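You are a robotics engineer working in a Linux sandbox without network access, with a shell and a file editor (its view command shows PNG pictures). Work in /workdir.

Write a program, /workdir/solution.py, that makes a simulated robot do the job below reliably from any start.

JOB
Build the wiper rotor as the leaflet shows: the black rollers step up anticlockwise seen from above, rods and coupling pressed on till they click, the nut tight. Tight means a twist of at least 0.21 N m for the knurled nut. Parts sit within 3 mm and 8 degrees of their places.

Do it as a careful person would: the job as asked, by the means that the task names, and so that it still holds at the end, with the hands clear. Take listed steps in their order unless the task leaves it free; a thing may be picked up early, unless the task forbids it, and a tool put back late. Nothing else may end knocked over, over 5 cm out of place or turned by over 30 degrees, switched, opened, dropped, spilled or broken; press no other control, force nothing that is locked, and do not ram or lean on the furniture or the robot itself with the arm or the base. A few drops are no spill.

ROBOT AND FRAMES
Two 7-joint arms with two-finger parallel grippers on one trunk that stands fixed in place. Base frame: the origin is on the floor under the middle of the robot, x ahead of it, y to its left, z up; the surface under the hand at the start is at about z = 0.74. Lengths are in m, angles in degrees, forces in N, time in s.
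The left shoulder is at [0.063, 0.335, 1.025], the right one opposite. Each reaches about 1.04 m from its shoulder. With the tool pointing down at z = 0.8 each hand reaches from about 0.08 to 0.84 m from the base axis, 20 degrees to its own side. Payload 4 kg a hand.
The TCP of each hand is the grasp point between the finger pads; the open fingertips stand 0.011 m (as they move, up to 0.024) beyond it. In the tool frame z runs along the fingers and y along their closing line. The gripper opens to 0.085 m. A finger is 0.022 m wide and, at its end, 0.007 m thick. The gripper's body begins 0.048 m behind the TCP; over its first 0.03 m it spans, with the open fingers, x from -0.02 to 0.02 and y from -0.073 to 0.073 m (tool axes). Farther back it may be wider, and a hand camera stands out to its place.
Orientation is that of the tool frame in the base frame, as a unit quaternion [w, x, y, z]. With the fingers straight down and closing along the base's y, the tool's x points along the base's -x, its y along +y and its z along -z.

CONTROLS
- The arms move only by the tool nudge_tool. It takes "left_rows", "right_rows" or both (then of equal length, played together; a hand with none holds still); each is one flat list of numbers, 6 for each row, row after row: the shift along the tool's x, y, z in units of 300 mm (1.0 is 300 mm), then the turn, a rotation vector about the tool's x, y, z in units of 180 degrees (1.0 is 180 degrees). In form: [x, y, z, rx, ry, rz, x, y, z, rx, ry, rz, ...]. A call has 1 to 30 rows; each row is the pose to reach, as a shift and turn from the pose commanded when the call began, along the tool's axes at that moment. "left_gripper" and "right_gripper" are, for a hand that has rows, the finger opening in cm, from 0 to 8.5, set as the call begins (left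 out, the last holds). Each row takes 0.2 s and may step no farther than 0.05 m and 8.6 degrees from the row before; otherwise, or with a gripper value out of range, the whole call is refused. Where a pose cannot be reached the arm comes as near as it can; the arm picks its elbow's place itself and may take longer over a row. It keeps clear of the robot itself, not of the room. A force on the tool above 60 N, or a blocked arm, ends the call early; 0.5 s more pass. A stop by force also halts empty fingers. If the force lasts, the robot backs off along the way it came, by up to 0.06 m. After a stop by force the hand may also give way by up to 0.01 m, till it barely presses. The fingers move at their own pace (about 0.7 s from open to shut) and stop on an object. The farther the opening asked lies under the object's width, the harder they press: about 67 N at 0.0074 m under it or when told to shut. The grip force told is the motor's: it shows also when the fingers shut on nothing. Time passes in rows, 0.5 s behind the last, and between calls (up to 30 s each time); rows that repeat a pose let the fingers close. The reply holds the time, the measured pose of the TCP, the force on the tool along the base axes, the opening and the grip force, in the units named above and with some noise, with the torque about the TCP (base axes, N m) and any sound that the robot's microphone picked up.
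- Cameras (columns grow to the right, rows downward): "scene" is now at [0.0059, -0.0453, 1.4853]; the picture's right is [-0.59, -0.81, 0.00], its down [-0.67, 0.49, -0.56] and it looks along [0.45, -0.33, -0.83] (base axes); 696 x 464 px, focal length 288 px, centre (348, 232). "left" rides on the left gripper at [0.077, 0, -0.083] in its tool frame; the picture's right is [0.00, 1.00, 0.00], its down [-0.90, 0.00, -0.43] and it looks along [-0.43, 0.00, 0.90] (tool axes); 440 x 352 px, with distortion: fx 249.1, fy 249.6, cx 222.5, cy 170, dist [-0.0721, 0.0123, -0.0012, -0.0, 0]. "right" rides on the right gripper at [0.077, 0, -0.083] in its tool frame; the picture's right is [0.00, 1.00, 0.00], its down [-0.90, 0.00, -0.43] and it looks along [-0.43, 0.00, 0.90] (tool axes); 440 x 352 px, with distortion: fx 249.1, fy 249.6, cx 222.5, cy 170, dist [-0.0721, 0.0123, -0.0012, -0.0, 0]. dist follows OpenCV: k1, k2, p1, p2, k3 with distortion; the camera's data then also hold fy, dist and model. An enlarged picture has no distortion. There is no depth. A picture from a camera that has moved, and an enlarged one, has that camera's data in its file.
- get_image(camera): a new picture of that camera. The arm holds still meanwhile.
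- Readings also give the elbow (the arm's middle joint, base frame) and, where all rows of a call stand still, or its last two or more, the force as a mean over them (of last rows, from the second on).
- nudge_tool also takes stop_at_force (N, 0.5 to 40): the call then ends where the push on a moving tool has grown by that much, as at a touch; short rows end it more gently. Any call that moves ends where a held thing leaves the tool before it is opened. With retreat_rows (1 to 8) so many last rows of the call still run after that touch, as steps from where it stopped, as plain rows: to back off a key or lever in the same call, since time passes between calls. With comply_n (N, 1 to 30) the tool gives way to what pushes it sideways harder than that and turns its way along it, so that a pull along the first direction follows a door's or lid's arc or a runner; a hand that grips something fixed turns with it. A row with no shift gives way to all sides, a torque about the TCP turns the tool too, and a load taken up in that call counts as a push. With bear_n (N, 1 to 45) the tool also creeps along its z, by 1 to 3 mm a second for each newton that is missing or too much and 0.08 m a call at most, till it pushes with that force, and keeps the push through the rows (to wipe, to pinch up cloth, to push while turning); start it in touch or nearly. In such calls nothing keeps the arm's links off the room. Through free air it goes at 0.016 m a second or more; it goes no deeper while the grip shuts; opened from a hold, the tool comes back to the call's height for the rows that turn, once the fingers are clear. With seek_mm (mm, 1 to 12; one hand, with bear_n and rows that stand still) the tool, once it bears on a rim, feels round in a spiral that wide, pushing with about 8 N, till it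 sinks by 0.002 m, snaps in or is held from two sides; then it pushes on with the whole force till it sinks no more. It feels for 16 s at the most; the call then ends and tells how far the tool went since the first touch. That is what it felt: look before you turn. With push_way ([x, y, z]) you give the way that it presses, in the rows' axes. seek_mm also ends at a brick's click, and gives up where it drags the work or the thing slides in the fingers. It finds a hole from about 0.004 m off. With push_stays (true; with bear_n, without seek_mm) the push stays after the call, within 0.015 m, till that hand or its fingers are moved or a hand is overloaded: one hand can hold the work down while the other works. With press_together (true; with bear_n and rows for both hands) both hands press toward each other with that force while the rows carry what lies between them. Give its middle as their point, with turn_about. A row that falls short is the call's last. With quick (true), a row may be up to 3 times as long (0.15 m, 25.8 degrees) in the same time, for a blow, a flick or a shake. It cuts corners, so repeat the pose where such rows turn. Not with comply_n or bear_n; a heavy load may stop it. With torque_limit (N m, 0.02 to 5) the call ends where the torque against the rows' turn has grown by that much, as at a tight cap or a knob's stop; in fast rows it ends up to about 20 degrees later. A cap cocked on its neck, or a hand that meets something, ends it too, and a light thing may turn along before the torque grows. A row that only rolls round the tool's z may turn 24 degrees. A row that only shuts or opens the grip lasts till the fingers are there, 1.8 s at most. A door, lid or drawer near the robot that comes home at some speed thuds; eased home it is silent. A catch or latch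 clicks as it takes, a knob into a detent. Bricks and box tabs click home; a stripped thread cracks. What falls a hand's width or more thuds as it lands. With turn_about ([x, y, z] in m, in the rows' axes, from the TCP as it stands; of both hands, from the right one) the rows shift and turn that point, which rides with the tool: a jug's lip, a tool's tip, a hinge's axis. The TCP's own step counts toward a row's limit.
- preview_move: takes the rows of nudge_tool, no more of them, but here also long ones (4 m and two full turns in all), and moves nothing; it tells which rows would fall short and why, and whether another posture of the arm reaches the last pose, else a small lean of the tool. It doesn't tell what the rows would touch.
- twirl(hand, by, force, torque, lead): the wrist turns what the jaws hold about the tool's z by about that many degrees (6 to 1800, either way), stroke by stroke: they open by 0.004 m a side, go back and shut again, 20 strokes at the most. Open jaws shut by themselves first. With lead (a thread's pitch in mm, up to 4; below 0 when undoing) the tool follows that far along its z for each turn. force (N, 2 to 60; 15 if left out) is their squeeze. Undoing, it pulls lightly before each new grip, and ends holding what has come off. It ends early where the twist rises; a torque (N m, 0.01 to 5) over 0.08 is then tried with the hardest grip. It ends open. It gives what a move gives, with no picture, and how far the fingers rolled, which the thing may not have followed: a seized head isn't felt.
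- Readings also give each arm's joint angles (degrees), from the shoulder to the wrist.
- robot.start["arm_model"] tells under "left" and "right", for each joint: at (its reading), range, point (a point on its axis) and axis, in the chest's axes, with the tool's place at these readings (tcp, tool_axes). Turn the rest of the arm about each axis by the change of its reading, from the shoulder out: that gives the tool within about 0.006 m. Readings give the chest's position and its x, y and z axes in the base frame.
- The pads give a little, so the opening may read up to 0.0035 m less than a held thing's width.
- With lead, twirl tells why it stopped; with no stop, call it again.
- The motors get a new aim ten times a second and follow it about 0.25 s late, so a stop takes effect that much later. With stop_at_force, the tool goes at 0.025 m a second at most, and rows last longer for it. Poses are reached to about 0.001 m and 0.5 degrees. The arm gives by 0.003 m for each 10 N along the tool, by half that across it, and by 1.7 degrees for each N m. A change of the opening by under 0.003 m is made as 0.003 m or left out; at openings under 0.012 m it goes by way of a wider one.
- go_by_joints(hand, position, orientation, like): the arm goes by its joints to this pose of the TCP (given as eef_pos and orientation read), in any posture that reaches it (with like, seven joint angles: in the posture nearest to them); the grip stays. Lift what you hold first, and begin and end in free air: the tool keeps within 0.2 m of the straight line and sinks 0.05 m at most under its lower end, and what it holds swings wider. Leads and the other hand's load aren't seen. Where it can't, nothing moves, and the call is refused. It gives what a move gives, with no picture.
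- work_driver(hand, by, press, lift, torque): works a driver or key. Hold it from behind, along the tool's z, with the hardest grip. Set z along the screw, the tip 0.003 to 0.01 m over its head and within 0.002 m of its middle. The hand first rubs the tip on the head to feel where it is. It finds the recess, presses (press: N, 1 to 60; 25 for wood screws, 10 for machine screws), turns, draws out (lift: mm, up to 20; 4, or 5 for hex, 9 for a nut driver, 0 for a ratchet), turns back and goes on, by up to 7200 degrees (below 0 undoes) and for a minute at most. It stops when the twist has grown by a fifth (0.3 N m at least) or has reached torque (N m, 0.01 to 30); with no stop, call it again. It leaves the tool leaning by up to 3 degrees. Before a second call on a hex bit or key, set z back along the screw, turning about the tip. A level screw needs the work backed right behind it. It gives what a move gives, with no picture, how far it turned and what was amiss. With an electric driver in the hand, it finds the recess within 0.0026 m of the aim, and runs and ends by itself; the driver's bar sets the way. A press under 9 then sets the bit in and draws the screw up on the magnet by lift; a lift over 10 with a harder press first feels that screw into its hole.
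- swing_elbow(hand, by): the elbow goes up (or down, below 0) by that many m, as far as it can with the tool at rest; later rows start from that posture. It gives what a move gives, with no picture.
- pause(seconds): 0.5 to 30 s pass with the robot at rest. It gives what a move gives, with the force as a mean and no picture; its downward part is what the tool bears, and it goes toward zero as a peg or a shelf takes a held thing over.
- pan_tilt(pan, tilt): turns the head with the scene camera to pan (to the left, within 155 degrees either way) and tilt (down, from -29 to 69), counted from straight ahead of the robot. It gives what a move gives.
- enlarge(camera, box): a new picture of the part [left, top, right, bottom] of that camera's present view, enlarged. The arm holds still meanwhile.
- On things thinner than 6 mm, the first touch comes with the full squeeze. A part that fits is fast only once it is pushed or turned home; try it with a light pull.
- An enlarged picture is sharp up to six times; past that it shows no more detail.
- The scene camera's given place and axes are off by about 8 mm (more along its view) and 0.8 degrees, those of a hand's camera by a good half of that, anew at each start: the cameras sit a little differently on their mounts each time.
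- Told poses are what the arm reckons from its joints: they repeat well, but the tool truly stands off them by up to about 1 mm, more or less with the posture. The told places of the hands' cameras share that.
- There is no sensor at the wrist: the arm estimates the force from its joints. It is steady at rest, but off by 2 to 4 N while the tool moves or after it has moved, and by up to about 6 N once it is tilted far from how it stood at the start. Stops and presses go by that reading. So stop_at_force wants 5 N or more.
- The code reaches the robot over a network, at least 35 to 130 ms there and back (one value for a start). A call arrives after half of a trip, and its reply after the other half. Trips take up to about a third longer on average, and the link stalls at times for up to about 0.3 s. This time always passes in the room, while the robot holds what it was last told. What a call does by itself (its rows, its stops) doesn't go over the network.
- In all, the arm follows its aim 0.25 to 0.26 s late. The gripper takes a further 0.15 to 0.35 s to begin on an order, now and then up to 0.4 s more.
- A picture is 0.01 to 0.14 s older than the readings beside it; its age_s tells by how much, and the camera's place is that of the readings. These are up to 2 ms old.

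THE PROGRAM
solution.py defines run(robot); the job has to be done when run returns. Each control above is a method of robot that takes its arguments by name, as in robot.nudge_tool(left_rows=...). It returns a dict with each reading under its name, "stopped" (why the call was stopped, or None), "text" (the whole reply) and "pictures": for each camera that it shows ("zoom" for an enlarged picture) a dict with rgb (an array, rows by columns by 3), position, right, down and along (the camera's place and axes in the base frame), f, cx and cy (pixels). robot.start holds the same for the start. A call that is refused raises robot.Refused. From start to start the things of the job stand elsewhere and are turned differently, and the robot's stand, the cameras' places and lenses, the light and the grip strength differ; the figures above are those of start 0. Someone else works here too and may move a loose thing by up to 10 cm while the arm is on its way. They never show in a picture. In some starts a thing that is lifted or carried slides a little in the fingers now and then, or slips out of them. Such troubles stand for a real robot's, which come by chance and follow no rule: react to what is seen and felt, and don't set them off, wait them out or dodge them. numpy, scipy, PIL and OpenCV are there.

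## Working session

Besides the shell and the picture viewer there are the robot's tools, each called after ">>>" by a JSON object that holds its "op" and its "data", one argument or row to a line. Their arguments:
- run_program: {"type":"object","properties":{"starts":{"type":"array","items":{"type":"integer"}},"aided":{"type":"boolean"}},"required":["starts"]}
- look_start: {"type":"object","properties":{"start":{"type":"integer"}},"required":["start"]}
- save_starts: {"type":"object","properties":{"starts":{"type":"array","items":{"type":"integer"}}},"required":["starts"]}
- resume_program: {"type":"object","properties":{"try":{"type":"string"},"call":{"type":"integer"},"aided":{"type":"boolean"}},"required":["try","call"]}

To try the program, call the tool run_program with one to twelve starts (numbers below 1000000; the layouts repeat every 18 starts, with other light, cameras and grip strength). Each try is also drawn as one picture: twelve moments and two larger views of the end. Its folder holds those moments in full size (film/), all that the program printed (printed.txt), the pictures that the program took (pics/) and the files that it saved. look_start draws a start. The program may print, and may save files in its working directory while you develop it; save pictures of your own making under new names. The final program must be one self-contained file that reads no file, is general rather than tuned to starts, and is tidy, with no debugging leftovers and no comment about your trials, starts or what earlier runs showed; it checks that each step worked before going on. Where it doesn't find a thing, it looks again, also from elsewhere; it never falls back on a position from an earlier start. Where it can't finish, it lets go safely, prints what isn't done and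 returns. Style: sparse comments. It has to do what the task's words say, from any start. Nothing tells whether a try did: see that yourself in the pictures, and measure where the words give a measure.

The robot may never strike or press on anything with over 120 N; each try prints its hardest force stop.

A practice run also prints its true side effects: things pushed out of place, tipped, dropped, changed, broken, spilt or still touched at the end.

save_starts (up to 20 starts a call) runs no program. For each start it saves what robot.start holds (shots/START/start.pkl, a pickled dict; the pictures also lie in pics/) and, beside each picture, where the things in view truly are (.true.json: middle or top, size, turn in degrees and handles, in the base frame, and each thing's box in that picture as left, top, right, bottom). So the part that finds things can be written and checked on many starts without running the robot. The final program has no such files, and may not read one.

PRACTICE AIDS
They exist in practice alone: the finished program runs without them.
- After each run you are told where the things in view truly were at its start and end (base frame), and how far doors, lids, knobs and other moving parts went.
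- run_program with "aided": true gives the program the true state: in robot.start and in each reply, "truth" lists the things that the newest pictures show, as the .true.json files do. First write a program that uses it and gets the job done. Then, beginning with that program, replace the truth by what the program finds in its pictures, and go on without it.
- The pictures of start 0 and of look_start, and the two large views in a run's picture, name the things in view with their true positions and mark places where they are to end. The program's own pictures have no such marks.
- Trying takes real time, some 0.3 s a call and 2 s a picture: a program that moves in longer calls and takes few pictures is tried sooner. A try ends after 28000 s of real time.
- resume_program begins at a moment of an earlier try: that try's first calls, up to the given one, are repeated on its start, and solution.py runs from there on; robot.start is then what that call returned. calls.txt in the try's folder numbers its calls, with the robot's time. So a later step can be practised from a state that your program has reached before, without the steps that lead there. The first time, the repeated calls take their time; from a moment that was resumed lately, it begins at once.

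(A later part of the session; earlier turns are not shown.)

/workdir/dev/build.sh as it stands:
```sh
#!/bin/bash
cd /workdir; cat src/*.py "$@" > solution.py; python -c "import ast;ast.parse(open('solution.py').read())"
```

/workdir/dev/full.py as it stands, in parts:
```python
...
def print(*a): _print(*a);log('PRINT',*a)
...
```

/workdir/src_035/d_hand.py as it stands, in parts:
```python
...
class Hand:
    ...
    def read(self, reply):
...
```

```bash
cd /workdir && sed -n 620,889p src/f_job.py; cat dev/debug.py dev/full.py
```

```text
    def pinpoint(self, part):
        """Measures a standing part from close above; returns how far off it was thought to be."""
        kind, shape, before = part.kind, part.kind.shape, part.pose
        screens, tops = self.screens(), before(shape.tops())
        view = self.hand.look(np.vstack([tops, tops - min(60, kind.height) * UP]), 16)
        pose = view.search(shape, [upright(before.p, before.yaw)], level_grid(10, 0.7), 0.7, screens)
        pose = fit([view], shape, pose, (2, 2, 0.7, 0, 0, 4), screens=screens)
        if view.support(shape, pose, screens) < (0.58 if has_colour(view, kind, pose) else 0.8):
            self.parts.remove(part)
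            self.look_round()
            raise Trouble(f'the {kind.label} is not where it was')
        part.pose = pose if kind is SPIDER else upright(pose.p, self.hand.tool.yaw + 180)
        if kind is ROD:
            self.slot = pose.p
        return pose.p - before.p

    def put_down(self, rests=(0, 90, 180)):
        """Leaves the held part on a free spot, in the first of the rests that the grip allows."""
        hand, kind = self.hand, self.held.kind
        for rest in rests:
            racked = kind is ROD and rest == 0
            tool = self.choose_slot(self.held.pose) if racked else self.choose_landing(rest)
            if tool:
                break
        else:
            raise GiveUp(f'there is no place for the {kind.label}')
        self.travel(tool.shifted(UP * (25 + RACK_TOP * racked)))
        hand.go(tool, stop_at_force=6)
        if racked and hand.tool.p[2] > tool.p[2] + 15:
            hand.bear(8, seek_mm=4)
        self.confirm_hold()
        left = Part(kind, hand.tool * self.held.pose)
        yaw = bearing(left.pose.R[:, 2]) if rest else left.pose.yaw
        hand.let_go(kind.width_at(self.held.pose) + GAP)
        self.held, self.upset = None, True
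        self.parts.append(Part(kind, kind.at_rest(vec(*left.middle[:2], BENCH), yaw, rest)))
        self.lift(50)

    def holding(self):
        return self.hand.opening > self.held.kind.width_at(self.held.pose) - 5

    def confirm_hold(self):
        if not self.holding():
            raise Trouble(f'the {self.held.kind.label} has left the fingers')

    def see_held(self, widely=False):
        """Measures how the part sits in the fingers; returns how well the picture bears that out."""
        kind, shape = self.held.kind, self.held.kind.shape
        view = self.hand.look((self.hand.tool * self.held.pose)(kind.hull), 22 if widely else 12)
        last = view.tool * self.held.pose
        spread = (2, 2, 2, 3, 3, 4) if kind is SPIDER else (2, 0.5, 2, 0.5, 3, 0)
        pose = fit([view], shape, last, spread)
        if widely:
            pivot, needed = view.tool((0, 0, 12)), view.support(shape, pose) + 0.05
            turned = [Pose(pivot, turn(a * view.tool.R[:, 1])) * last.shifted(-pivot) for a in np.arange(-24, 25, 1.5)]
            for across in (0, -4, 4):
                shifts = grid(last.R[:, 2], view.tool.R[:, 1], 24, 1, 0.5) + across * view.tool.R[:, 0]
                other = fit([view], shape, view.search(shape, turned, shifts, 0.7), spread)
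                if view.support(shape, other) > needed:
                    pose, needed = other, view.support(shape, other) + 0.05
        support = view.support(shape, pose)
        if support > (0.45 if widely else 0.72):
            self.held.pose = view.tool.inverse() * pose
        return support

    def inspect(self):
        """Measures the held part beside the rotor, with the mat behind it."""
        tool = self.hand.tool
        asides = [within_reach(tool.shifted(120 * heading(bearing(tool.R[:, 1]) + a))) for a in (0, 180, -40, 220)]
        for aside in sorted(asides, key=lambda t: round(self.crowding(t, self.boxes(), self.cloud(), 0)[0] / 3, 0))[:2]:
            self.travel(aside, high=True)
            if self.see_held(widely=True) > 0.45:
                return
        raise Trouble(f'the {self.held.kind.label} cannot be made out in the fingers')

    # -- fitting

    def gap(self, seat):
        """How far the held part's foot is above its seat."""
        return self.rotor.local(self.hand.tool(self.held.pose.p))[2] - seat.foot[2]

    def line_up(self, seat):
        """Brings the held part to just above where it engages; returns its yaw on the rotor and how far it will slide."""
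        inspected = False
        for _ in range(5):
            cost, yaw, short = self.placing(self.held.pose, seat, self.cloud(), spare=0)
            if cost == np.inf:
                self.put_down()
                raise Trouble(f'the {seat.kind.label} cannot be fitted with this grip')
            planned = self.seated(seat, yaw, self.held.pose, seat.rise + HOVER)
            self.carry(within_reach(self.above_shaft(planned)))
            self.rotor = self.see_rotor()[1]
            if not inspected and (self.held.merit < 1 or self.see_held() <= 0.72):
                self.inspect()
                inspected = True
                continue
            change = planned.inverse() * self.seated(seat, yaw, self.held.pose, seat.rise + HOVER)
            if norm(change.p) < 5 and norm(turn_of(change.R)) < 3:
                goal = self.seated(seat, yaw, self.held.pose, seat.rise + 4)
                self.hand.play(eased([self.hand.tool, goal.shifted(12 * UP), goal], 0.5))
                self.confirm_hold()
                return yaw, short
        raise Trouble(f'the {seat.kind.label} keeps shifting in the fingers')

    def insert(self, seat):
        """Lowers the held part onto the rotor; rods and coupling are pressed till they click."""
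        hand, kind = self.hand, seat.kind
        yaw, short = self.line_up(seat)
        self.held.merit = 0
        goal = self.seated(seat, yaw, self.held.pose, short or -4)
        engaged = max(short + 3, {ROD: 8, SPIDER: 7, NUT: 14, COUPLING: 10}.get(kind, seat.rise - 12))
        for _ in range(2):
            if self.gap(seat) > engaged:
                hand.go(goal, stop_at_force=7)
        if kind is COUPLING:
            self.press(kind, 10)
        if self.gap(seat) > engaged:
            hand.bear(8, seek_mm=4)
        self.confirm_hold()
        if self.gap(seat) > engaged:
            hand.unload()
            self.lift(seat.rise + HOVER + 10 - self.gap(seat))
            raise Trouble(f'the {kind.label} did not go on')
        if kind is ROD:
            self.press_home(kind)
        hand.let_go(kind.width + 10)
        self.held = None
        self.fitted.append(seat)

    def press(self, kind, force):
        """Bears down; the coupling, which jams under a plain push, is twisted to and fro meanwhile."""
        twists = (-6, -12, -6, 0, 6, 12, 6, 0) * (kind is COUPLING)
        self.hand.bear(force, [upright(self.rotor.p, a) * self.hand.tool.shifted(-self.rotor.p) for a in twists])

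    def press_home(self, kind):
        """Presses harder and harder, unless the fingers slide; returns whether it clicked."""
        start = self.hand.tool.p[2]
        for force in (14, 19, 25, 31, 38, 44):
            if not self.clicked() and self.hand.tool.p[2] > start - (7 if self.held else 14):
                self.press(kind, force)
        return self.clicked()

    def clicked(self):
        return 'snap' in self.hand.heard or 'click' in self.hand.heard

    def press_top(self, seat):
        """Presses on the part's top with the shut fingertips, which cannot slip as the pads may."""
        hand, kind = self.hand, seat.kind
        touch = self.choose_press(seat)
        self.withdraw()
        hand.grip(0)
        self.travel(touch.shifted(20 * UP))
        hand.go(touch, stop_at_force=7)
        clicked = self.press_home(kind)
        hand.unload()
        self.lift(30)
        hand.grip(kind.width + 20)
        if not clicked:
            raise Trouble(f'the {kind.label} did not click')

    def rotor_spin(self):
        """How far the rotor has been turned clockwise since it was last measured."""
        before, sighting = self.rotor, self.measure_rotor(1, [range(-30, 5, 2)], 0.62)
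        if sighting:
            self.rotor = sighting[1]
        return wrap(before.yaw - self.rotor.yaw)

    def tighten(self, seat):
        """Turns the nut till it takes the rotor, pressed onto the mat, along or the pads slip on it."""
        self.withdraw()
        strokes = Strokes(self, seat)
        self.travel(strokes.pose(-35), grip=NUT.width + 10)
        self.rotor, self.hand.aim = self.see_rotor()[1], self.hand.tool
        idle, twists, dragging, twist = [], [], [], 0.0
        while self.wound + strokes.length < RUN_DOWN - 250:
            idle.append(strokes.turn(strokes.length, 2))
            if self.rotor_spin() > 20:
                break
        while twist < 1.2 * TIGHT and self.wound < RUN_DOWN + 1500 and len(dragging) < 8:
            twists.append(strokes.turn(10, min(6 + 1.5 * len(dragging), 12)) - np.median(idle or [0]))
            if self.rotor_spin() > 3:
                dragging.append(twists[-1])
            twist = max(np.mean(dragging[-3:]) if len(dragging) > 1 else 0, np.mean(twists[-6:]) if len(twists) > 5 else 0)
        strokes.release()
        strokes.follow(eased([self.hand.aim, strokes.pose(-12)]))
        if twist < TIGHT:
            raise GiveUp('the nut does not come tight')
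        print(f'The nut took a twist of about {twist:.2f} N m.')

    def withdraw(self):
        fingers = gripper_boxes(self.hand.opening)[7:11]
        fingers[:, 0, 1] = fingers[:, 0, 1].min()
        self.lift(max(25.0, lowest(self.hand.tool, fingers, self.cloud(), 8) - self.hand.tool.p[2]))

    def check(self, seat):
        if self.sighted(seat.kind, self.rotor * upright(seat.foot), self.screens(without=seat)):
            return
        self.fitted.remove(seat)
        self.upset = True
        self.look_round()
        if self.missing(seat.kind) <= 0:
            raise Trouble(f'the {seat.kind.label} is not on its seat')
        print(f'{seat.name}: it went on, but cannot be made out')
        self.fitted.append(seat)

    def trace_loss(self, seat):
        """Finds a part that has slipped out; over its seat it may have slid into place."""
        kind, pose = seat.kind, self.rotor * upright(seat.foot)
        self.lost = vec(*self.hand.tool(self.held.pose.p)[:2], BENCH)
        self.held, self.upset = None, True
        self.hand.grip(kind.width + 10)
        if norm((self.lost - pose.p)[:2]) < 40:
            self.fitted.append(seat)
            self.withdraw()
            if self.sighted(kind, pose, self.screens(without=seat), {ROD: 6, NUT: 14, COUPLING: 6}.get(kind, 0)):
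                return
            self.fitted.remove(seat)
        self.look_round()

    def fit_part(self, seat):
        if self.held and not self.holding():
            self.trace_loss(seat)
        if seat not in self.fitted:
            if not self.held:
                self.fetch(seat)
            self.insert(seat)
        if seat.kind is NUT:
            self.tighten(seat)
        if seat.kind in (ROD, COUPLING) and not self.clicked():
            self.press_top(seat)
        self.withdraw()
        self.check(seat)

    # -- the whole job

    def insist(self, name, step, *arguments):
        for _ in range(10):
            try:
                return step(*arguments)
            except (Trouble, self.robot.Refused) as trouble:
                print(f'{name}: {trouble}')
        raise GiveUp(f'{name} keeps failing')

    def stand_back(self):
        """Puts down whatever is held and takes the hand out of the way."""
        if self.held and self.holding():
            self.put_down()
        self.held = None
        self.withdraw()
        self.travel(within_reach(self.above_shaft(self.hand.tool).shifted(60 * UP)), grip=85)

    def build(self):
        self.prepare()
        for seat in seats():
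            self.insist(seat.name, self.fit_part, seat)
            self.done += 1


def run(robot):
    job = Job(robot)
    try:
        job.build()
        print('The rotor is built.')
    except (GiveUp, Trouble, robot.Refused) as reason:
        print(f'Stopped: {reason}. Not done:', ', '.join(seat.name for seat in seats()[job.done:]))
    try:
        job.stand_back()
    except (GiveUp, Trouble, robot.Refused) as reason:
        print(f'The hand stays where it is: {reason}.')

import pickle,time,sys,traceback
np.set_printoptions(precision=1,suppress=True,linewidth=200)
LOGF=open('log.txt','w'); NPIC=[0]; VIEWS=[]; JOINTS=[]
def log(*a): LOGF.write(' '.join(map(str,a))+'\n');LOGF.flush()
def vdict(v): return dict(rgb=v.rgb,position=v.told.p/1000,right=v.told.R[:,0],down=v.told.R[:,1],along=v.told.R[:,2],f=v.f,cx=v.centre[0]+.5,cy=v.centre[1]+.5)
def overlay(v,items,name,text=''):
    im=np.ascontiguousarray(v.rgb[...,::-1])
    for shape,pose,scr in items:
        X,_=v.outline(shape,pose,scr)
        for u in v.pixel(pose(X)): cv2.circle(im,tuple(np.round(u*16).astype(int)),8,(0,0,255),-1,cv2.LINE_AA,4)
    cv2.putText(im,f'{NPIC[0]} {name} {text}',(4,14),0,.45,(0,255,255),1,cv2.LINE_AA)
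    cv2.imwrite(f'o{NPIC[0]:03d}.jpg',im,[1,92]);NPIC[0]+=1
_fit=fit
def fit(views,shape,pose,spread,**k):
    out=_fit(views,shape,pose,spread,**k)
    who=sys._getframe(1).f_code.co_name
    if who not in('best_yaw','sight_rack','<listcomp>','calibrate','settle','settle_askew') and 'trim' not in k:
        v=views[0];sup=v.support(shape,out,k.get('screens',()));d=(k.get('prior') or pose).inverse()*out
        log(f'  [{NPIC[0]}] fit {who}',out.p,'y %.1f'%out.yaw,'d',d.p,turn_of(d.R),'sup %.2f'%sup,*(['%.2f'%v.support(Shape([r],cores=shape.walls+shape.cores),out) for r in shape.rims[:4]] if who=='see_held' else []))
        overlay(v,[(shape,out,k.get('screens',()))],who,'%.2f'%sup)
    return out
_read=Hand.read; NCALL=[0]
def _r(self,reply):
    s=_read(self,reply)
    snd=[l for l in reply['text'].split('\n') if 'sound' in l.lower() or l.startswith('heard')]
    log(f"{sys._getframe(1).f_code.co_name}<{sys._getframe(2).f_code.co_name}<{sys._getframe(3).f_code.co_name} t={reply['clock']:.1f}",self.tool.p,'F',self.force,'w %.1f g %.0f'%(self.opening,reply[self.side+'_grasp_force']),(s or '')[15:75],*snd,*([self.joints.round().astype(int)] if sys._getframe(1).f_code.co_name=='jump' else []))
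    if self.side=='right': JOINTS.append(np.r_[self.tool.p,self.tool.R.ravel(),self.joints,1000*vec(*reply['right_elbow'])])
    return s
Hand.read=_r
_snap=Hand.snap
def _s(self,box):
    v=_snap(self,box);VIEWS.append((NPIC[0],vdict(v),self.trim,self.opening));return v
Hand.snap=_s
def dump(): np.save('joints.npy',np.array(JOINTS));pickle.dump(VIEWS,open('views.pkl','wb'))
STATES=[]
def _pp(p): return None if p is None else (p.p.tolist(),p.R.tolist())
def _state(j): return dict(rotor=_pp(j.rotor),rack=_pp(j.rack),leaflet=_pp(j.leaflet),parts=[(p.kind.label,_pp(p.pose),float(p.merit)) for p in j.parts],done=j.done,slot=None if j.slot is None else j.slot.tolist(),upset=j.upset,wound=j.wound,trim=j.hand.trim.tolist(),bias=j.hand.bias.tolist(),clock=j.hand.reply['clock'],calls=NCALL[0])
_ins2=Job.insist
def _i2(self,name,*a):
    STATES.append((name,_state(self)));pickle.dump(STATES,open('states.pkl','wb'));return _ins2(self,name,*a)
Job.insist=_i2
_cd=Job.choose_drag
def _d(self,part):
    r=_cd(self,part);log('  drag',r and (r[0].p,r[1].p,r[0].R[:,2]*100,r[0].R[:,1]*100));return r
Job.choose_drag=_d
_cs=Job.choose_shift
def _sh(self,part):
    r=_cs(self,part);log('  shift',part.kind.label,r and (r[0].p,r[0].R[:,2]*100,r[0].R[:,1]*100,r[1]));return r
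Job.choose_shift=_sh
_id=identify
def identify(views,part,screens):
    r=_id(views,part,screens)
    if r:
        log('  identified %.2f'%r.merit,'askew',r.askew)
        for v in views: overlay(v,[(r.kind.body,r.pose,screens)],'identify','%.2f'%r.merit)
    return r
_print=print
def print(*a): _print(*a);log('PRINT',*a)
_insist=Job.insist
def _i(self,name,*a):
    log('==',name,'cpu %.0f'%time.process_time());return _insist(self,name,*a)
Job.insist=_i
_cg=Job.choose_grasp
def _c(self,part,seat,*a):
    r=_cg(self,part,seat,*a);log('  grasp',part.pose.p,np.array(r));return r
Job.choose_grasp=_c
_lu=Job.line_up
def _l(self,seat):
    r=_lu(self,seat);log('  lined',np.array(r),'foot',self.rotor.local(self.hand.tool(self.held.pose.p))-seat.foot,'grip',self.held.pose.p);return r
Job.line_up=_l
_gap=Job.gap
def _g(self,seat):
    r=_gap(self,seat);log('  gap %.1f'%r);return r
Job.gap=_g
_rf=Job.rotor_spin
def _f(self):
    r=_rf(self);log('  spin %.1f'%r,'wound %.0f'%self.wound,'tq %.2f'%self.hand.torque[2],'F',self.hand.force,'rotor',self.rotor.p,'yaw %.1f'%self.rotor.yaw,'z %.1f'%self.hand.tool.p[2]);return r
Job.rotor_spin=_f
_sk=Job.plan_strokes
def _k(self,seat):
    r=_sk(self,seat);log('  stroke',r);return r
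Job.plan_strokes=_k
_ts=Job.take_stock
def _s2(self,views):
    r=_ts(self,views);log('  stock',r,'trim',self.hand.trim,' '.join('%s(%d,%d,%.1f)'%(p.kind.label[:5],*p.pose.p[:2],p.merit) for p in self.parts));return r
Job.take_stock=_s2
_ex=Job.examine
def _e(self,part):
    n=len(VIEWS);r=_ex(self,part);log('  examine',part.kind.label,part.rest,part.middle,'%.2f'%part.merit,'views',n,len(VIEWS),'->',r and (r.rest,r.middle,round(bearing(r.pose.R[:,2])),round(r.pose.lean)));return r
Job.examine=_e
_ct=Job.choose_turn
def _t(self,part,seat):
    r=_ct(self,part,seat);log('  turn %.1f'%r[0],r[1] and (r[1].p,r[1].R[:,2]*100));return r
Job.choose_turn=_t
_cl=Job.choose_landing
def _la(self,rest):
    r=_cl(self,rest);log('  landing',rest,r and (r.p,r.R[:,2]*100));return r
Job.choose_landing=_la
_lr=Job.look_round
def _lo(self):
    _lr(self);log('  round',' '.join('%s%d(%d,%d,%.1f)'%(p.kind.label[:5],p.rest,*p.middle[:2],p.merit) for p in self.parts))
Job.look_round=_lo
_run=run
def run(robot):
    try: _run(robot)
    except Exception: print(traceback.format_exc()[-600:])
    dump()
```

```bash
cd /workdir && cat dev/resume.py; python dev/resume.py runs/035_start122 'top spider'; grep -n "top spider" runs/035_start122/log.txt | head -20; ls runs | tail -15
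```

```text
"""resume.py run_dir 'step name' [hooks...]: builds solution.py to carry on from that step; prints the call number."""
import sys,os,re,pickle,subprocess
rd,step=sys.argv[1:3];hooks=sys.argv[3:]
if os.path.exists(rd+'/states.pkl'):
    st=[s for n,s in pickle.load(open(rd+'/states.pkl','rb')) if n==step][0]
else:
    sys.argv=sys.argv[:1];src=open('/workdir/dev/t11.py').read().split("if __name__")[0];exec(src)
    j=mkjob(int(rd.split('start')[-1]));L=open(rd+'/log.txt').read().split('\n');k=[i for i,l in enumerate(L) if l.startswith('== '+step)][0]
    m=[re.search(r'measure_rotor \[(.*?)\] y (\S+)',l) for l in L[:k]];m=[x for x in m if x][-1]
    pp=lambda p:(p.p.tolist(),p.R.tolist())
    S=seats();done=[s.name for s in S].index(step);parts=list(j.parts)
    for l in L[:k]:
        g=re.search(r'fit pick \[(.*?)\]',l)
        if g:
            p=vec(*g.group(1).split());q=min(parts,key=lambda q:norm(q.pose.p-p))
            if norm(q.pose.p-p)<10: parts.remove(q)
    left={s.kind for s in S[done:]};parts=[p for p in parts if p.kind in left]
    stock=[l for l in L[:k] if l.startswith('  stock') or l.startswith('  round')][-1];K={q.label[:5]:q for q in LOOSE+[ROD]}
    picks=[vec(*g.group(1).split()) for g in (re.search(r'fit pick \[(.*?)\]',l) for l in L[L.index(stock):k]) if g]
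    parts=[Part(K[a],upright((float(x),float(y),BENCH))) for a,x,y in re.findall(r'([a-z][a-z ]{4})\d*\((-?\d+),(-?\d+),',stock)]
    parts=[p for p in parts if p.kind in left and all(norm(p.pose.p-q)>10 for q in picks)]
    clock=float([re.search(r't=(\S+)',l).group(1) for l in L[:k] if ' t=' in l][-1])
    st=dict(rotor=pp(upright(vec(*m.group(1).split()),float(m.group(2)))),rack=pp(j.rack),leaflet=pp(j.leaflet),parts=[(p.kind.label,pp(p.pose),1.0) for p in parts],
        done=done,slot=j.rack(RACK_SLOTS[0]).tolist(),upset=False,wound=0.0,trim=pickle.load(open(rd+'/views.pkl','rb'))[-1][2].tolist(),bias=[0,0,0],clock=clock)
call=[int(l.split()[0]) for l in open(rd+'/calls.txt') if 'enlarge' not in l and float(l.split()[1])<=st['clock']+0.06][-1]
s0=pickle.load(open('/workdir/shots/0/start.pkl','rb'));MODEL={k:s0[k] for k in ('arm_model','chest position')}
open('/tmp/state.py','w').write(f'''
_ci=Chain.__init__
Chain.__init__=lambda self,start,side:_ci(self,{MODEL!r},side)
STATE={st!r}
def _prep(self):
    s=STATE;P=lambda v:Pose(v[0],np.array(v[1]));K={{k.label:k for k in LOOSE+[ROD]}}
    self.rotor,self.rack,self.leaflet=P(s['rotor']),P(s['rack']),P(s['leaflet'])
    self.parts=[Part(K[l],P(p),m) for l,p,m in s['parts']];self.slot=vec(*s['slot']);self.upset=s['upset'];self.wound=s['wound']
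    self.hand.trim=vec(*s['trim']);self.hand.bias=vec(*s['bias']);self.hand.read(self.robot.start);self.done=s['done'];self.fitted=seats()[:self.done]
def _build(self):
    _prep(self)
    for seat in seats()[self.done:globals().get('UNTIL',99)]:
        self.insist(seat.name,self.fit_part,seat);self.done+=1
Job.build=_build
''')
subprocess.run(['/workdir/dev/build.sh','dev/debug.py','dev/full.py','/tmp/state.py',*hooks])
print('call',call,'clock',st['clock'],[(p[0],[round(v) for v in p[1][0]]) for p in st['parts']])
call 336 clock 541.7 [('distributor dish', [476, -356, 740]), ('knurled nut', [457, -168, 740]), ('coupling', [261, -156, 740]), ('top spider', [272, -309, 740])]
439:== top spider cpu 44
463:PRINT top spider: the fingers did not get hold of the top spider
486:PRINT top spider: the fingers did not get hold of the top spider
509:PRINT top spider: the fingers did not get hold of the top spider
532:PRINT top spider: the fingers did not get hold of the top spider
555:PRINT top spider: the fingers did not get hold of the top spider
578:PRINT top spider: the fingers did not get hold of the top spider
601:PRINT top spider: the fingers did not get hold of the top spider
624:PRINT top spider: the fingers did not get hold of the top spider
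647:PRINT top spider: the fingers did not get hold of the top spider
670:PRINT top spider: the fingers did not get hold of the top spider
671:PRINT Stopped: top spider keeps failing. Not done: top spider, distributor dish, knurled nut, coupling
034_start109
034_start110
034_start111
035_start112
035_start113
035_start114
035_start115
035_start116
035_start117
035_start118
035_start119
035_start120
035_start121
035_start122
035_start123
```

>>> {"op": "resume_program", "data": {
  "try": "035_start122",
  "call": 336
}}

```text
start 122: the program ran to its end; ended at 1002 s after 268 calls; force stops 0; side effects: none; picture: runs/036_start122/film.png
truly, at the start (base frame, m): rotor shaft middle [0.4, -0.057, 0.836], turned -97.0 degrees; thrust ring middle [0.537, -0.124, 0.744], turned -69.0 degrees; short roller middle [0.595, 0.106, 0.75], turned -156.0 degrees; long roller middle [0.292, 0.059, 0.758], turned 20.0 degrees; long roller middle [0.448, -0.244, 0.758], turned -3.0 degrees; thrust ring middle [0.508, 0.02, 0.744], turned -145.0 degrees; long roller middle [0.287, -0.001, 0.758], turned -50.0 degrees; short roller middle [0.348, 0.144, 0.75], turned -3.0 degrees; long roller middle [0.378, 0.063, 0.758], turned -137.0 degrees; thrust ring middle [0.495, 0.128, 0.744], turned 139.0 degrees; long roller middle [0.278, -0.06, 0.758], turned -147.0 degrees; long roller middle [0.547, -0.067, 0.758], turned 146.0 degrees; short roller middle [0.622, -0.098, 0.75], turned -122.0 degrees; top spider middle [0.271, -0.299, 0.75], turned -163.0 degrees; distributor dish middle [0.478, -0.355, 0.747], turned -124.0 degrees; guide rod middle [0.625, -0.185, 0.807], turned -90.0 degrees
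truly, at the end (base frame, m): rotor shaft middle [0.406, -0.054, 0.836], turned -115.0 degrees; thrust ring middle [0.366, -0.035, 0.765], turned -116.0 degrees; short roller middle [0.41, -0.097, 0.851], turned -127.0 degrees; long roller middle [0.442, -0.029, 0.843], turned -37.0 degrees; long roller middle [0.367, -0.035, 0.843], turned -10.0 degrees; thrust ring middle [0.442, -0.028, 0.765], turned 168.0 degrees; long roller middle [0.442, -0.029, 0.807], turned -115.0 degrees; long roller middle [0.411, -0.098, 0.787], turned -128.0 degrees; thrust ring middle [0.41, -0.098, 0.765], turned 147.0 degrees; long roller middle [0.366, -0.035, 0.787], turned 167.0 degrees; long roller middle [0.41, -0.098, 0.823], turned -170.0 degrees; short roller middle [0.367, -0.035, 0.815], turned -166.0 degrees; top spider middle [0.415, -0.048, 0.873], turned 125.0 degrees; distributor dish middle [0.406, -0.054, 0.89], turned -81.0 degrees; guide rod middle [0.442, -0.029, 0.812], turned -65.0 degrees; guide rod middle [0.366, -0.036, 0.812], turned 20.0 degrees
The nut took a twist of about 0.51 N m.
The rotor is built.
```

View /workdir/runs/036_start122/film.png

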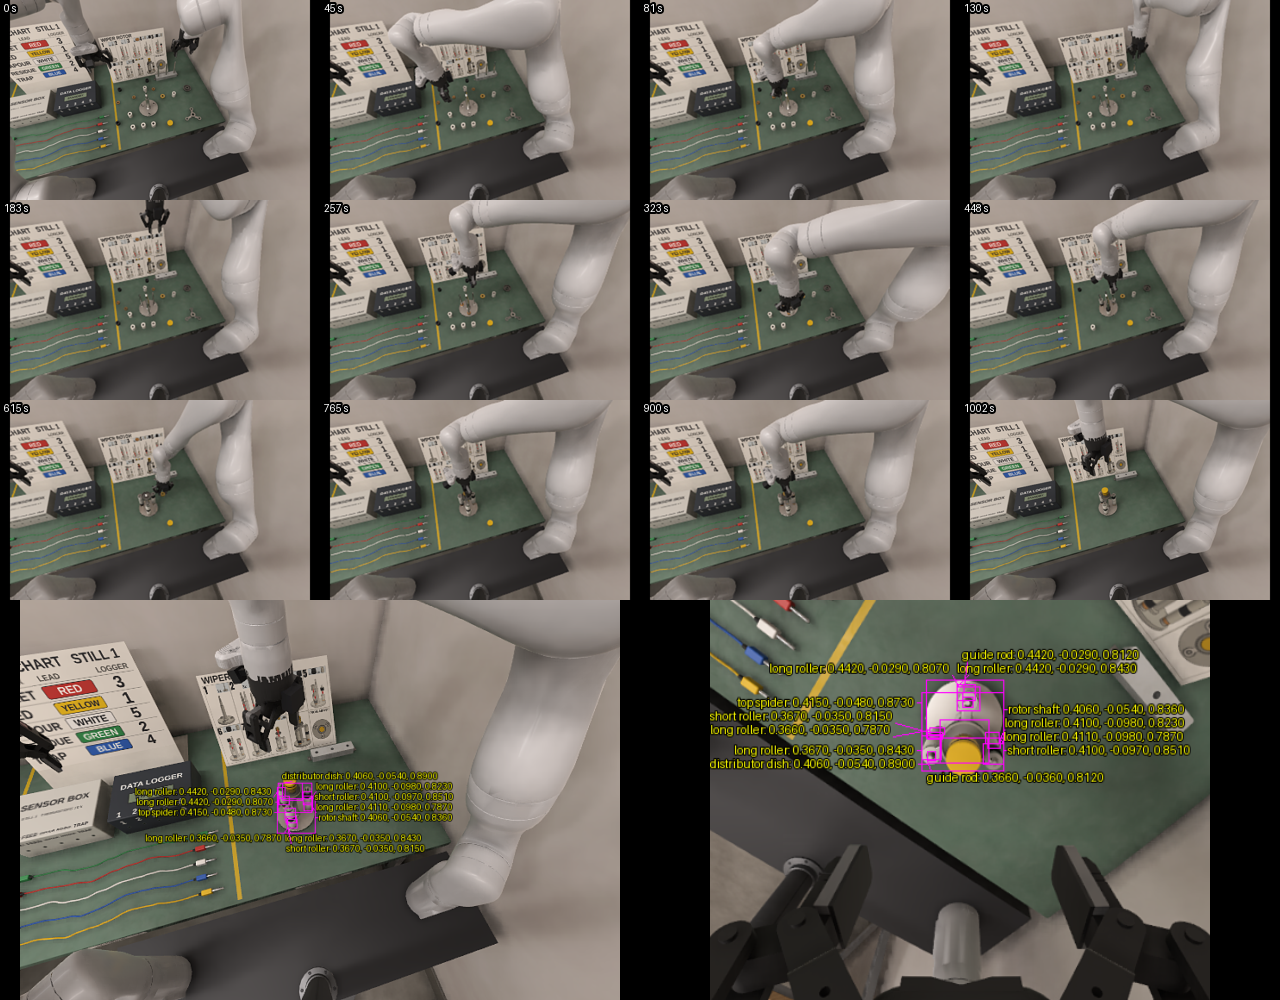

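```bash
cd /workdir && head -60 runs/036_start122/log.txt | cut -c1-170; ls runs/036_start122/film; rm -rf src_036; cp -r src src_036
```

```text
__init__<__init__<run t=541.7 [415.8 -94.1 914. ] F [-1.3 -0.5 -0.3] w 36.1 g 0 
__init__<__init__<run t=541.7 [ 399.9  399.4 1120.1] F [ 2.2 -0.7  1. ] w 85.1 g 0 
_prep<_build<run t=541.7 [416.2 -94.6 910.2] F [-1.3 -0.5 -0.3] w 36.1 g 0 
== top spider cpu 1
  grasp [ 272.2 -308.7  740. ] [np.float64(2.229442294021376) <<run_path>.Pose object at 0x7f9f5a36aab0>]
play<go<travel t=543.4 [416.  -94.6 914.6] F [-1.1 -0.7 -0.3] w 44.1 g 0 
jump<travel<pick t=546.1 [ 272.2 -308.9  813.6] F [-0.2  0.4 -0.5] w 44.1 g 0  [ 19  25   1 134  15  37  19]
play<go<travel t=547.2 [ 272.1 -308.4  806.6] F [-0.8 -0.1  0.2] w 44.1 g 0 
  [0] fit pinpoint [ 274.6 -308.3  740.9] y 106.1 d [ 0.2 -0.4  0.9] [-0.   0.  -0.1] sup 0.94
play<go<pick t=548.9 [ 274.3 -307.5  787.6] F [-0.5  0.6  0.3] w 44.1 g 0 
play<go<pick t=550.1 [ 275.7 -308.9  774.7] F [-0.6  0.6 -0.3] w 44.1 g 0 
play<grip<pick t=551.8 [ 275.9 -308.8  774.8] F [-0.8  0.3  0.4] w 30.0 g 61 
play<go<lift t=553.1 [ 275.4 -309.   800.5] F [-0.5  0.5 -2.8] w 30.0 g 62 
play<go<travel t=554.4 [ 275.  -308.3  849.6] F [-0.9 -0.1 -2.7] w 30.0 g 62 
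jump<travel<carry t=556.8 [ 305.8 -248.4  850.9] F [-0.9  0.4 -1.8] w 30.0 g 62  [ 13  24   1 121  -7  52 -12]
play<go<travel t=558.8 [ 304.8 -248.3  988.9] F [-1.   0.  -1.7] w 30.0 g 62 
jump<travel<carry t=561.2 [ 400.7  -54.4 1004.3] F [-2.3  0.6 -2.9] w 30.0 g 62  [ 31  30  -1  76 -10  89 -34]
play<go<travel t=562.5 [400.4 -55.7 988.2] F [-1.1  0.  -1.5] w 30.0 g 61 
  [1] fit measure_rotor [399.  -56.2 740.4] y 52.3 d [ 0.   0.5 -0. ] [-0.   0.   0.2] sup 0.68
  [2] fit see_held [398.7 -54.  955.1] y 52.0 d [-0.1 -0.1  0.1] [-0.1  0.4 -0.1] sup 0.97 1.00 1.00 0.91 1.00
play<line_up<_l t=564.3 [399.4 -55.8 970.1] F [-1.4 -0.1 -1.8] w 30.0 g 61 
  lined [0. 0.] foot [ 0.5  0.4 72.9] grip [10.   0.1 32.3]
  gap 72.9
play<go<insert t=568.2 [399.8 -56.2 898.7] F [-0.3  0.3  1.1] w 30.0 g 62 3 (right hand): the force on the tool changed by as much as 
  gap 1.5
  gap 1.5
  gap 1.5
play<grip<let_go t=569.5 [399.6 -56.9 898.9] F [ 0.1 -0.3  0.4] w 39.9 g 0 
play<go<lift t=570.9 [400. -57. 965.] F [-0.4 -0.4 -0.5] w 39.9 g 0 
  [3] fit sighted [399.6 -56.2 864.3] y 52.3 d [ 0.4 -0.5  0.9] [ 0.  0. -0.] sup 1.00
== distributor dish cpu 2
  grasp [ 476.  -356.4  740. ] [np.float64(0.8237511749223784) <<run_path>.Pose object at 0x7f9f5a3bbd70>]
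play<go<travel t=573.0 [400.4 -57.  964.6] F [-0.4 -0.3 -0.2] w 68.0 g 0 
jump<travel<pick t=574.5 [ 422.2 -144.8  947.3] F [-0.7  0.4  0.8] w 68.0 g 0  [ 23  27   1  91  -6  73 -22]
jump<travel<pick t=577.2 [ 476.  -357.1  806.2] F [-1.4 -0.2  0. ] w 68.0 g 0  [ -4  34   0 110   0  36   4]
play<go<travel t=578.3 [ 476.3 -355.3  799.2] F [-0.6 -0.3 -1.1] w 68.0 g 0 
  [4] fit pinpoint [ 478.5 -353.8  741.1] y -0.0 d [ 0.5 -0.1  1.1] [-0.  0. -0.] sup 0.97
play<go<pick t=579.8 [ 478.2 -354.3  779.8] F [-1.3  0.6 -0.2] w 68.0 g 0 
play<go<pick t=581.2 [ 478.3 -354.2  761.5] F [-1.9  0.2  0.4] w 68.0 g 0 
play<grip<pick t=583.3 [ 478.4 -354.4  761.7] F [-1.9  0.2  0.4] w 52.8 g 61 
play<go<lift t=584.6 [ 478.2 -353.3  787.1] F [-1.2 -0.3 -1.6] w 52.8 g 61 
play<go<travel t=586.0 [ 478.7 -353.8  810.8] F [-0.5  0.1 -2. ] w 52.8 g 61 
jump<travel<carry t=589.4 [ 454.6 -264.3  811.2] F [ 0.3  0.3 -1.3] w 52.8 g 61  [  9  32   0 113   0  35  53]
play<go<travel t=591.5 [ 454.4 -264.2  975.1] F [-0.3 -0.3 -0.9] w 52.8 g 62 
jump<travel<carry t=593.8 [398.8 -56.5 974.5] F [-0.2 -0.2 -1.1] w 52.8 g 61  [37 21 -2 93  0 66 23]
  [5] fit measure_rotor [399.9 -55.7 741. ] y 51.9 d [-0.1 -0.2  0.6] [ 0.  -0.  -0.4] sup 0.77
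  [6] fit see_held [399.9 -57.5 954.5] y -117.8 d [ 0.1 -0.  -0.1] [ 0.1  0.  -0. ] sup 0.95 0.99 0.89 1.00 0.93
play<line_up<_l t=595.7 [400.3 -55.5 957.8] F [-0.7 -0.5 -0.5] w 52.8 g 61 
  lined [190.   0.] foot [ 0.3 -0.1 53. ] grip [ 0.  -0.  20.7]
  gap 53.0
play<go<insert t=599.0 [400.3 -55.8 905.3] F [-1.7  0.1  0.4] w 52.8 g 61 3 (right hand): the force on the tool changed by as much as 
  gap 0.5
  gap 0.5
  gap 0.5
play<grip<let_go t=600.6 [400.3 -55.9 905.4] F [-1.6  0.3  0.1] w 64.2 g 0 
play<go<lift t=602.1 [399.7 -55.6 959. ] F [-0.9  0.5  0.2] w 64.2 g 0 
  [7] fit sighted [399.5 -55.9 884.3] y 51.9 d [-0.4  0.2  0.3] [-0.  0.  0.] sup 0.93
== knurled nut cpu 3
  grasp [ 457.3 -168.4  740. ] [np.float64(0.10297746099980286) <<run_path>.Pose object at 0x7f9f5812c4d0>]
play<go<travel t=604.0 [398.9 -56.3 957.8] F [-1.   0.5  0.1] w 46.4 g 0 
00_0s.png
01_45s.png
02_81s.png
03_130s.png
04_183s.png
05_257s.png
06_323s.png
07_448s.png
08_615s.png
09_765s.png
10_900s.png
11_1002s.png
```

```bash
cd /workdir && cat src/*.py > /tmp/all.py && python - <<'E'
import re,ast,collections
s=open('/tmp/all.py').read()
print(collections.Counter(min(len(l)//10*10,150) for l in s.split('\n') if len(l)>=110))
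t=ast.parse(s)
names=set()
for n in ast.walk(t):
    if isinstance(n,(ast.FunctionDef,ast.ClassDef)): names.add(n.name)
for n in t.body:
    if isinstance(n,ast.Assign):
        for x in ast.walk(n.targets[0]):
            if isinstance(x,ast.Name): names.add(x.id)
for n in sorted(names):
    if len(re.findall(r'\b'+n+r'\b',s))<2: print('unused',n)
for f in ast.walk(t):
    if isinstance(f,ast.FunctionDef):
        st={x.id for x in ast.walk(f) if isinstance(x,ast.Name) and isinstance(x.ctx,ast.Store)}|{a.arg for a in f.args.args}
        ld={x.id for x in ast.walk(f) if isinstance(x,ast.Name) and isinstance(x.ctx,ast.Load)}
        u=st-ld-{'_','self'}
        if u: print(f.name,u)
E
grep -l Traceback runs/*/printed.txt runs/*/log.txt 2>/dev/null | head; grep -l "Error" runs/0[23]*/printed.txt | head; df -h /workdir | tail -1; du -sh runs
```

```text
Counter({110: 77, 120: 38, 130: 5, 140: 1})
unused __add__
unused __call__
unused __mul__
unused run
unused solid
runs/013_start0/printed.txt
runs/013_start1/printed.txt
runs/013_start13/printed.txt
runs/013_start15/printed.txt
runs/013_start4/printed.txt
runs/013_start8/printed.txt
runs/007_start4/log.txt
runs/009_start2/log.txt
runs/009_start4/log.txt
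runs/009_start5/log.txt
runs/027_start25/printed.txt
/dev/vda        252G   16G   66G  20% /
13G	runs
```

```bash
cd /workdir && grep -n "solid" dev/*.py | cut -c1-100 | head; cat runs/027_start25/printed.txt | tail -12; awk 'length>120 {print FILENAME":"FNR": "$0}' src/*.py
```

```text
dev/t15.py:4:def solid(p): return p.pose(np.vstack([p.kind.shape.tops()*(1,1,t) for t in np.linspace
dev/t15.py:12:    obst=np.vstack([solid(p) for p in j.parts]+[j.rotor(circle(0,0,0,r,120)[0]) for r 
dev/t15.py:17:        if distance(solid(part),obst).min()>4 and j.on_mat(part) and j.rack.local(spot
dev/t15.py:20:        if distance(solid(q),obst).min()<1.5 or j.rack.local(q.middle)[0]<-415: break
dev/t19.py:4:def solid(p): return p.pose(np.vstack([p.kind.shape.tops()*(1,1,t) for t in np.linspace
dev/t19.py:15:            if distance(solid(part),obst).min()>1 and distance(part.middle[None],obst)
dev/t19.py:17:        part=Part(kind,kind.at_rest(j.rack((rng.uniform(-400,100),-200,0)),rng.uniform
eturn r
                   ~~~^^^^^^^^^^^
  File "solution.py", line 1399, in examine
    found = identify(views, part, screens) if views else None
            ~~~~~~~~^^^^^^^^^^^^^^^^^^^^^^
  File "solution.py", line 735, in identify
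    other = settle_askew(views, kind, spot, yaw, screens)
  File "solution.py", line 691, in settle_askew
    poses = [fit(views, kind.body, pose, (3, 3, 3, 8, 8, 0), 2.5, screens) for _, pose in sorted(starts, key=price)[:8]]
             ~~~^^^^^^^^^^^^^^^^^^^^^^^^^^^^^^^^^^^^^^^^^^^^^^^^^^^^^^^^^^
TypeError: fit() takes 4 positional arguments but 6 were given

src/a_geom.py:217:         return Pose(spot + UP * (abs(R[2, 0]) * self.width + abs(R[2, 2]) * self.height) / 2 - R[:, 2] * self.height / 2, R)
src/a_geom.py:235:             Shape([(0, 0, 12, 27), (0, 0, 12, 24.4), (0, 0, 14, 12), (0, 0, 14, 7.25)], cores=[(0, 0, 0, 12, 27), (0, 0, 0, 14, 12)]),
src/b_vision.py:100:         profile = sum(sample(self.log, line + a * n[:, None, ::-1] * (1, -1), cv2.INTER_CUBIC) for a in (-1.5, 0, 1.5)) / 3
src/b_vision.py:133:         return cv2.GaussianBlur(self.field * (1 - self.covered(masked))[..., None], (0, 0), max(0.5, 0.4 * step * self.scale(point)))
src/b_vision.py:166:     i, j = np.meshgrid(np.arange(-(reach_a // step), reach_a // step + 1), np.arange(-(reach_b // step), reach_b // step + 1))
src/b_vision.py:243:         score = sum(cv2.filter2D(self.field[..., c], -1, kernel[..., c], borderType=cv2.BORDER_CONSTANT) for c in (0, 1))
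src/c_find.py:73:             found.append((view.support(shape, pose, slack=0.8), upright(view.ground(view.pixel(pose.p), BENCH), pose.yaw)))
src/c_find.py:85:         if view.shows(face).all() and mat_share(view, face) < 0.3 and mat_share(view, pose(segment((-45, -70, 0), (-45, 70, 0), 5)[0])) > 0.4:
src/c_find.py:118:             if not has_colour(view, kind, pose) or mat_share(view, pose(circle(0, 0, 0, kind.width / 2 + 12, 36)[0])) < 0.3:
src/c_find.py:143:         scores.append(cv2.filter2D(field, -1, inner / inner.sum() - 0.6 * outer / outer.sum(), borderType=cv2.BORDER_CONSTANT))
src/c_find.py:150:     """Rough guesses at a part that is half hidden or on the disc: blobs of its colour that nothing known accounts for."""
src/c_find.py:200:     sides = [part.pose(segment((0, y, 0), (0, y, ROD.height), 4)[0]) for y in (-11, 11) if part.kind is ROD and part.rest]
src/c_find.py:219:     return sum(len(view.outline(body, pose, screens)[0]) * (2 * view.support(body, pose, screens, slack=0.7) - 1) for view in views)
src/c_find.py:246:         best = settle([view.hues() if part.rest else view for view in views], kind, spot, yaw, part.rest, screens, 20 if part.rest else 60)
src/c_find.py:249:         best = max((settle(views, kind, spot, *way, screens, 20) for way in ways), key=lambda p: evidence(views, p, screens))
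src/d_hand.py:20:               ((-14.5, half, tip - 47), (14.5, half + 16, tip - 38)), ((-14.5, half, tip - 60), (14.5, half + 37, tip - 46)),
src/d_hand.py:21:               ((-20, min(half, 14), -90), (20, half + 15, tip - 60)), ((-12, 40, -98), (12, max(70, half + 40), tip - 66))]
src/d_hand.py:47:         self.tool = Pose(1000 * vec(*model['tcp']) + chest, Rotation.from_matrix(np.array(model['tool_axes']).T).as_matrix())
src/d_hand.py:105:         self.tool = Pose(1000 * vec(*reply[self.side + '_eef_pos']) + self.bias, Rotation.from_quat([x, y, z, w]).as_matrix())
src/d_hand.py:143:         return self.play(rows or [self.tool] * 4, bear_n=force, push_way=[float(v) for v in -UP @ self.tool.R], **options)
src/d_hand.py:166:         view = View(self.robot.enlarge(camera=self.side, box=[int(round(v)) for v in box])['pictures']['zoom'], self.trim)
src/e_plan.py:58:     for t in np.linspace(0, 1, 2 + int(max(norm(goal.p - start.p) / 15, abs(rolls[1] - rolls[0]) / 5, norm(change) / 4))):
src/e_plan.py:60:         poses.append(Pose(p, tool_axes(outward(p) + rolls[0] + t * (rolls[1] - rolls[0])) @ leans[0] @ turn(t * change)))
src/e_plan.py:81:         needed = np.array([max(lowest(pose, boxes, cloud, 18), BENCH + 50 + extent(pose.R, boxes)[2]) for pose in poses])
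src/e_plan.py:92:         return pose.p[1] - side > wall - 5 and pose.p[2] > max(floor - 10, BENCH + 41 + under, lowest(pose, boxes, cloud, 9))
src/e_plan.py:138:             depth = min(5 if width == kind.width else 10, (spot[2] - floor - 11 * abs(R[2, 0]) - aside * R[2, 0]) / -R[2, 2])
src/e_plan.py:146:     """The ways to let go of a part held at grip so that it settles in that rest, as (cost, tool pose over the origin)."""
src/f_job.py:99:         return sum((seat.kind.shape.at(*seat.foot) for seat in self.fitted if seat is not without), DISC + BOSSES + SHAFT)
src/f_job.py:225:         if not self.find_rotor([self.hand.snap([0, 0, *FRAME])]) and not any(self.find_rotor(self.survey(s)) for s in SCANS):
src/f_job.py:272:             return 0.4 * ((at < WORK_AREA[0]) | (at > WORK_AREA[1])).any() + 0.5 * (abs(at[1] - TAPE) < 12 and part.kind.colour is YELLOW)
src/f_job.py:299:             places = [place for place in places if place and not screened(screens, part.middle[None], place(MOUNT.p))[0]]
src/f_job.py:309:         shape = kind.shape if kind in (ROD, COUPLING) else Shape(kind.shape.rims[:2], cores=kind.shape.walls + kind.shape.cores)
src/f_job.py:319:             if view.support(shape, found, screens) > 0.55 and abs(found.p[2] - near.p[2]) < 6 and has_colour(view, kind, found):
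src/f_job.py:326:         for roll, tilt in ((-100, -20), (-50, 8), (0, -28), (50, 8), (100, -20), (20, -10), (-30, -15), (-70, 0), (-130, 0)):
src/f_job.py:549:         """Turns a fallen part a quarter towards standing; a rod stays in the hand. Returns whether that got anywhere."""
src/f_job.py:606:             self.bumps += [hand.tool((0, side * (hand.opening / 2 + 4), tip_reach(hand.opening) - 3)) for side in (-1, 1)]
src/f_job.py:703:         """Brings the held part to just above where it engages; returns its yaw on the rotor and how far it will slide."""
src/f_job.py:803:             twist = max(np.mean(dragging[-3:]) if len(dragging) > 1 else 0, np.mean(twists[-6:]) if len(twists) > 5 else 0)
```

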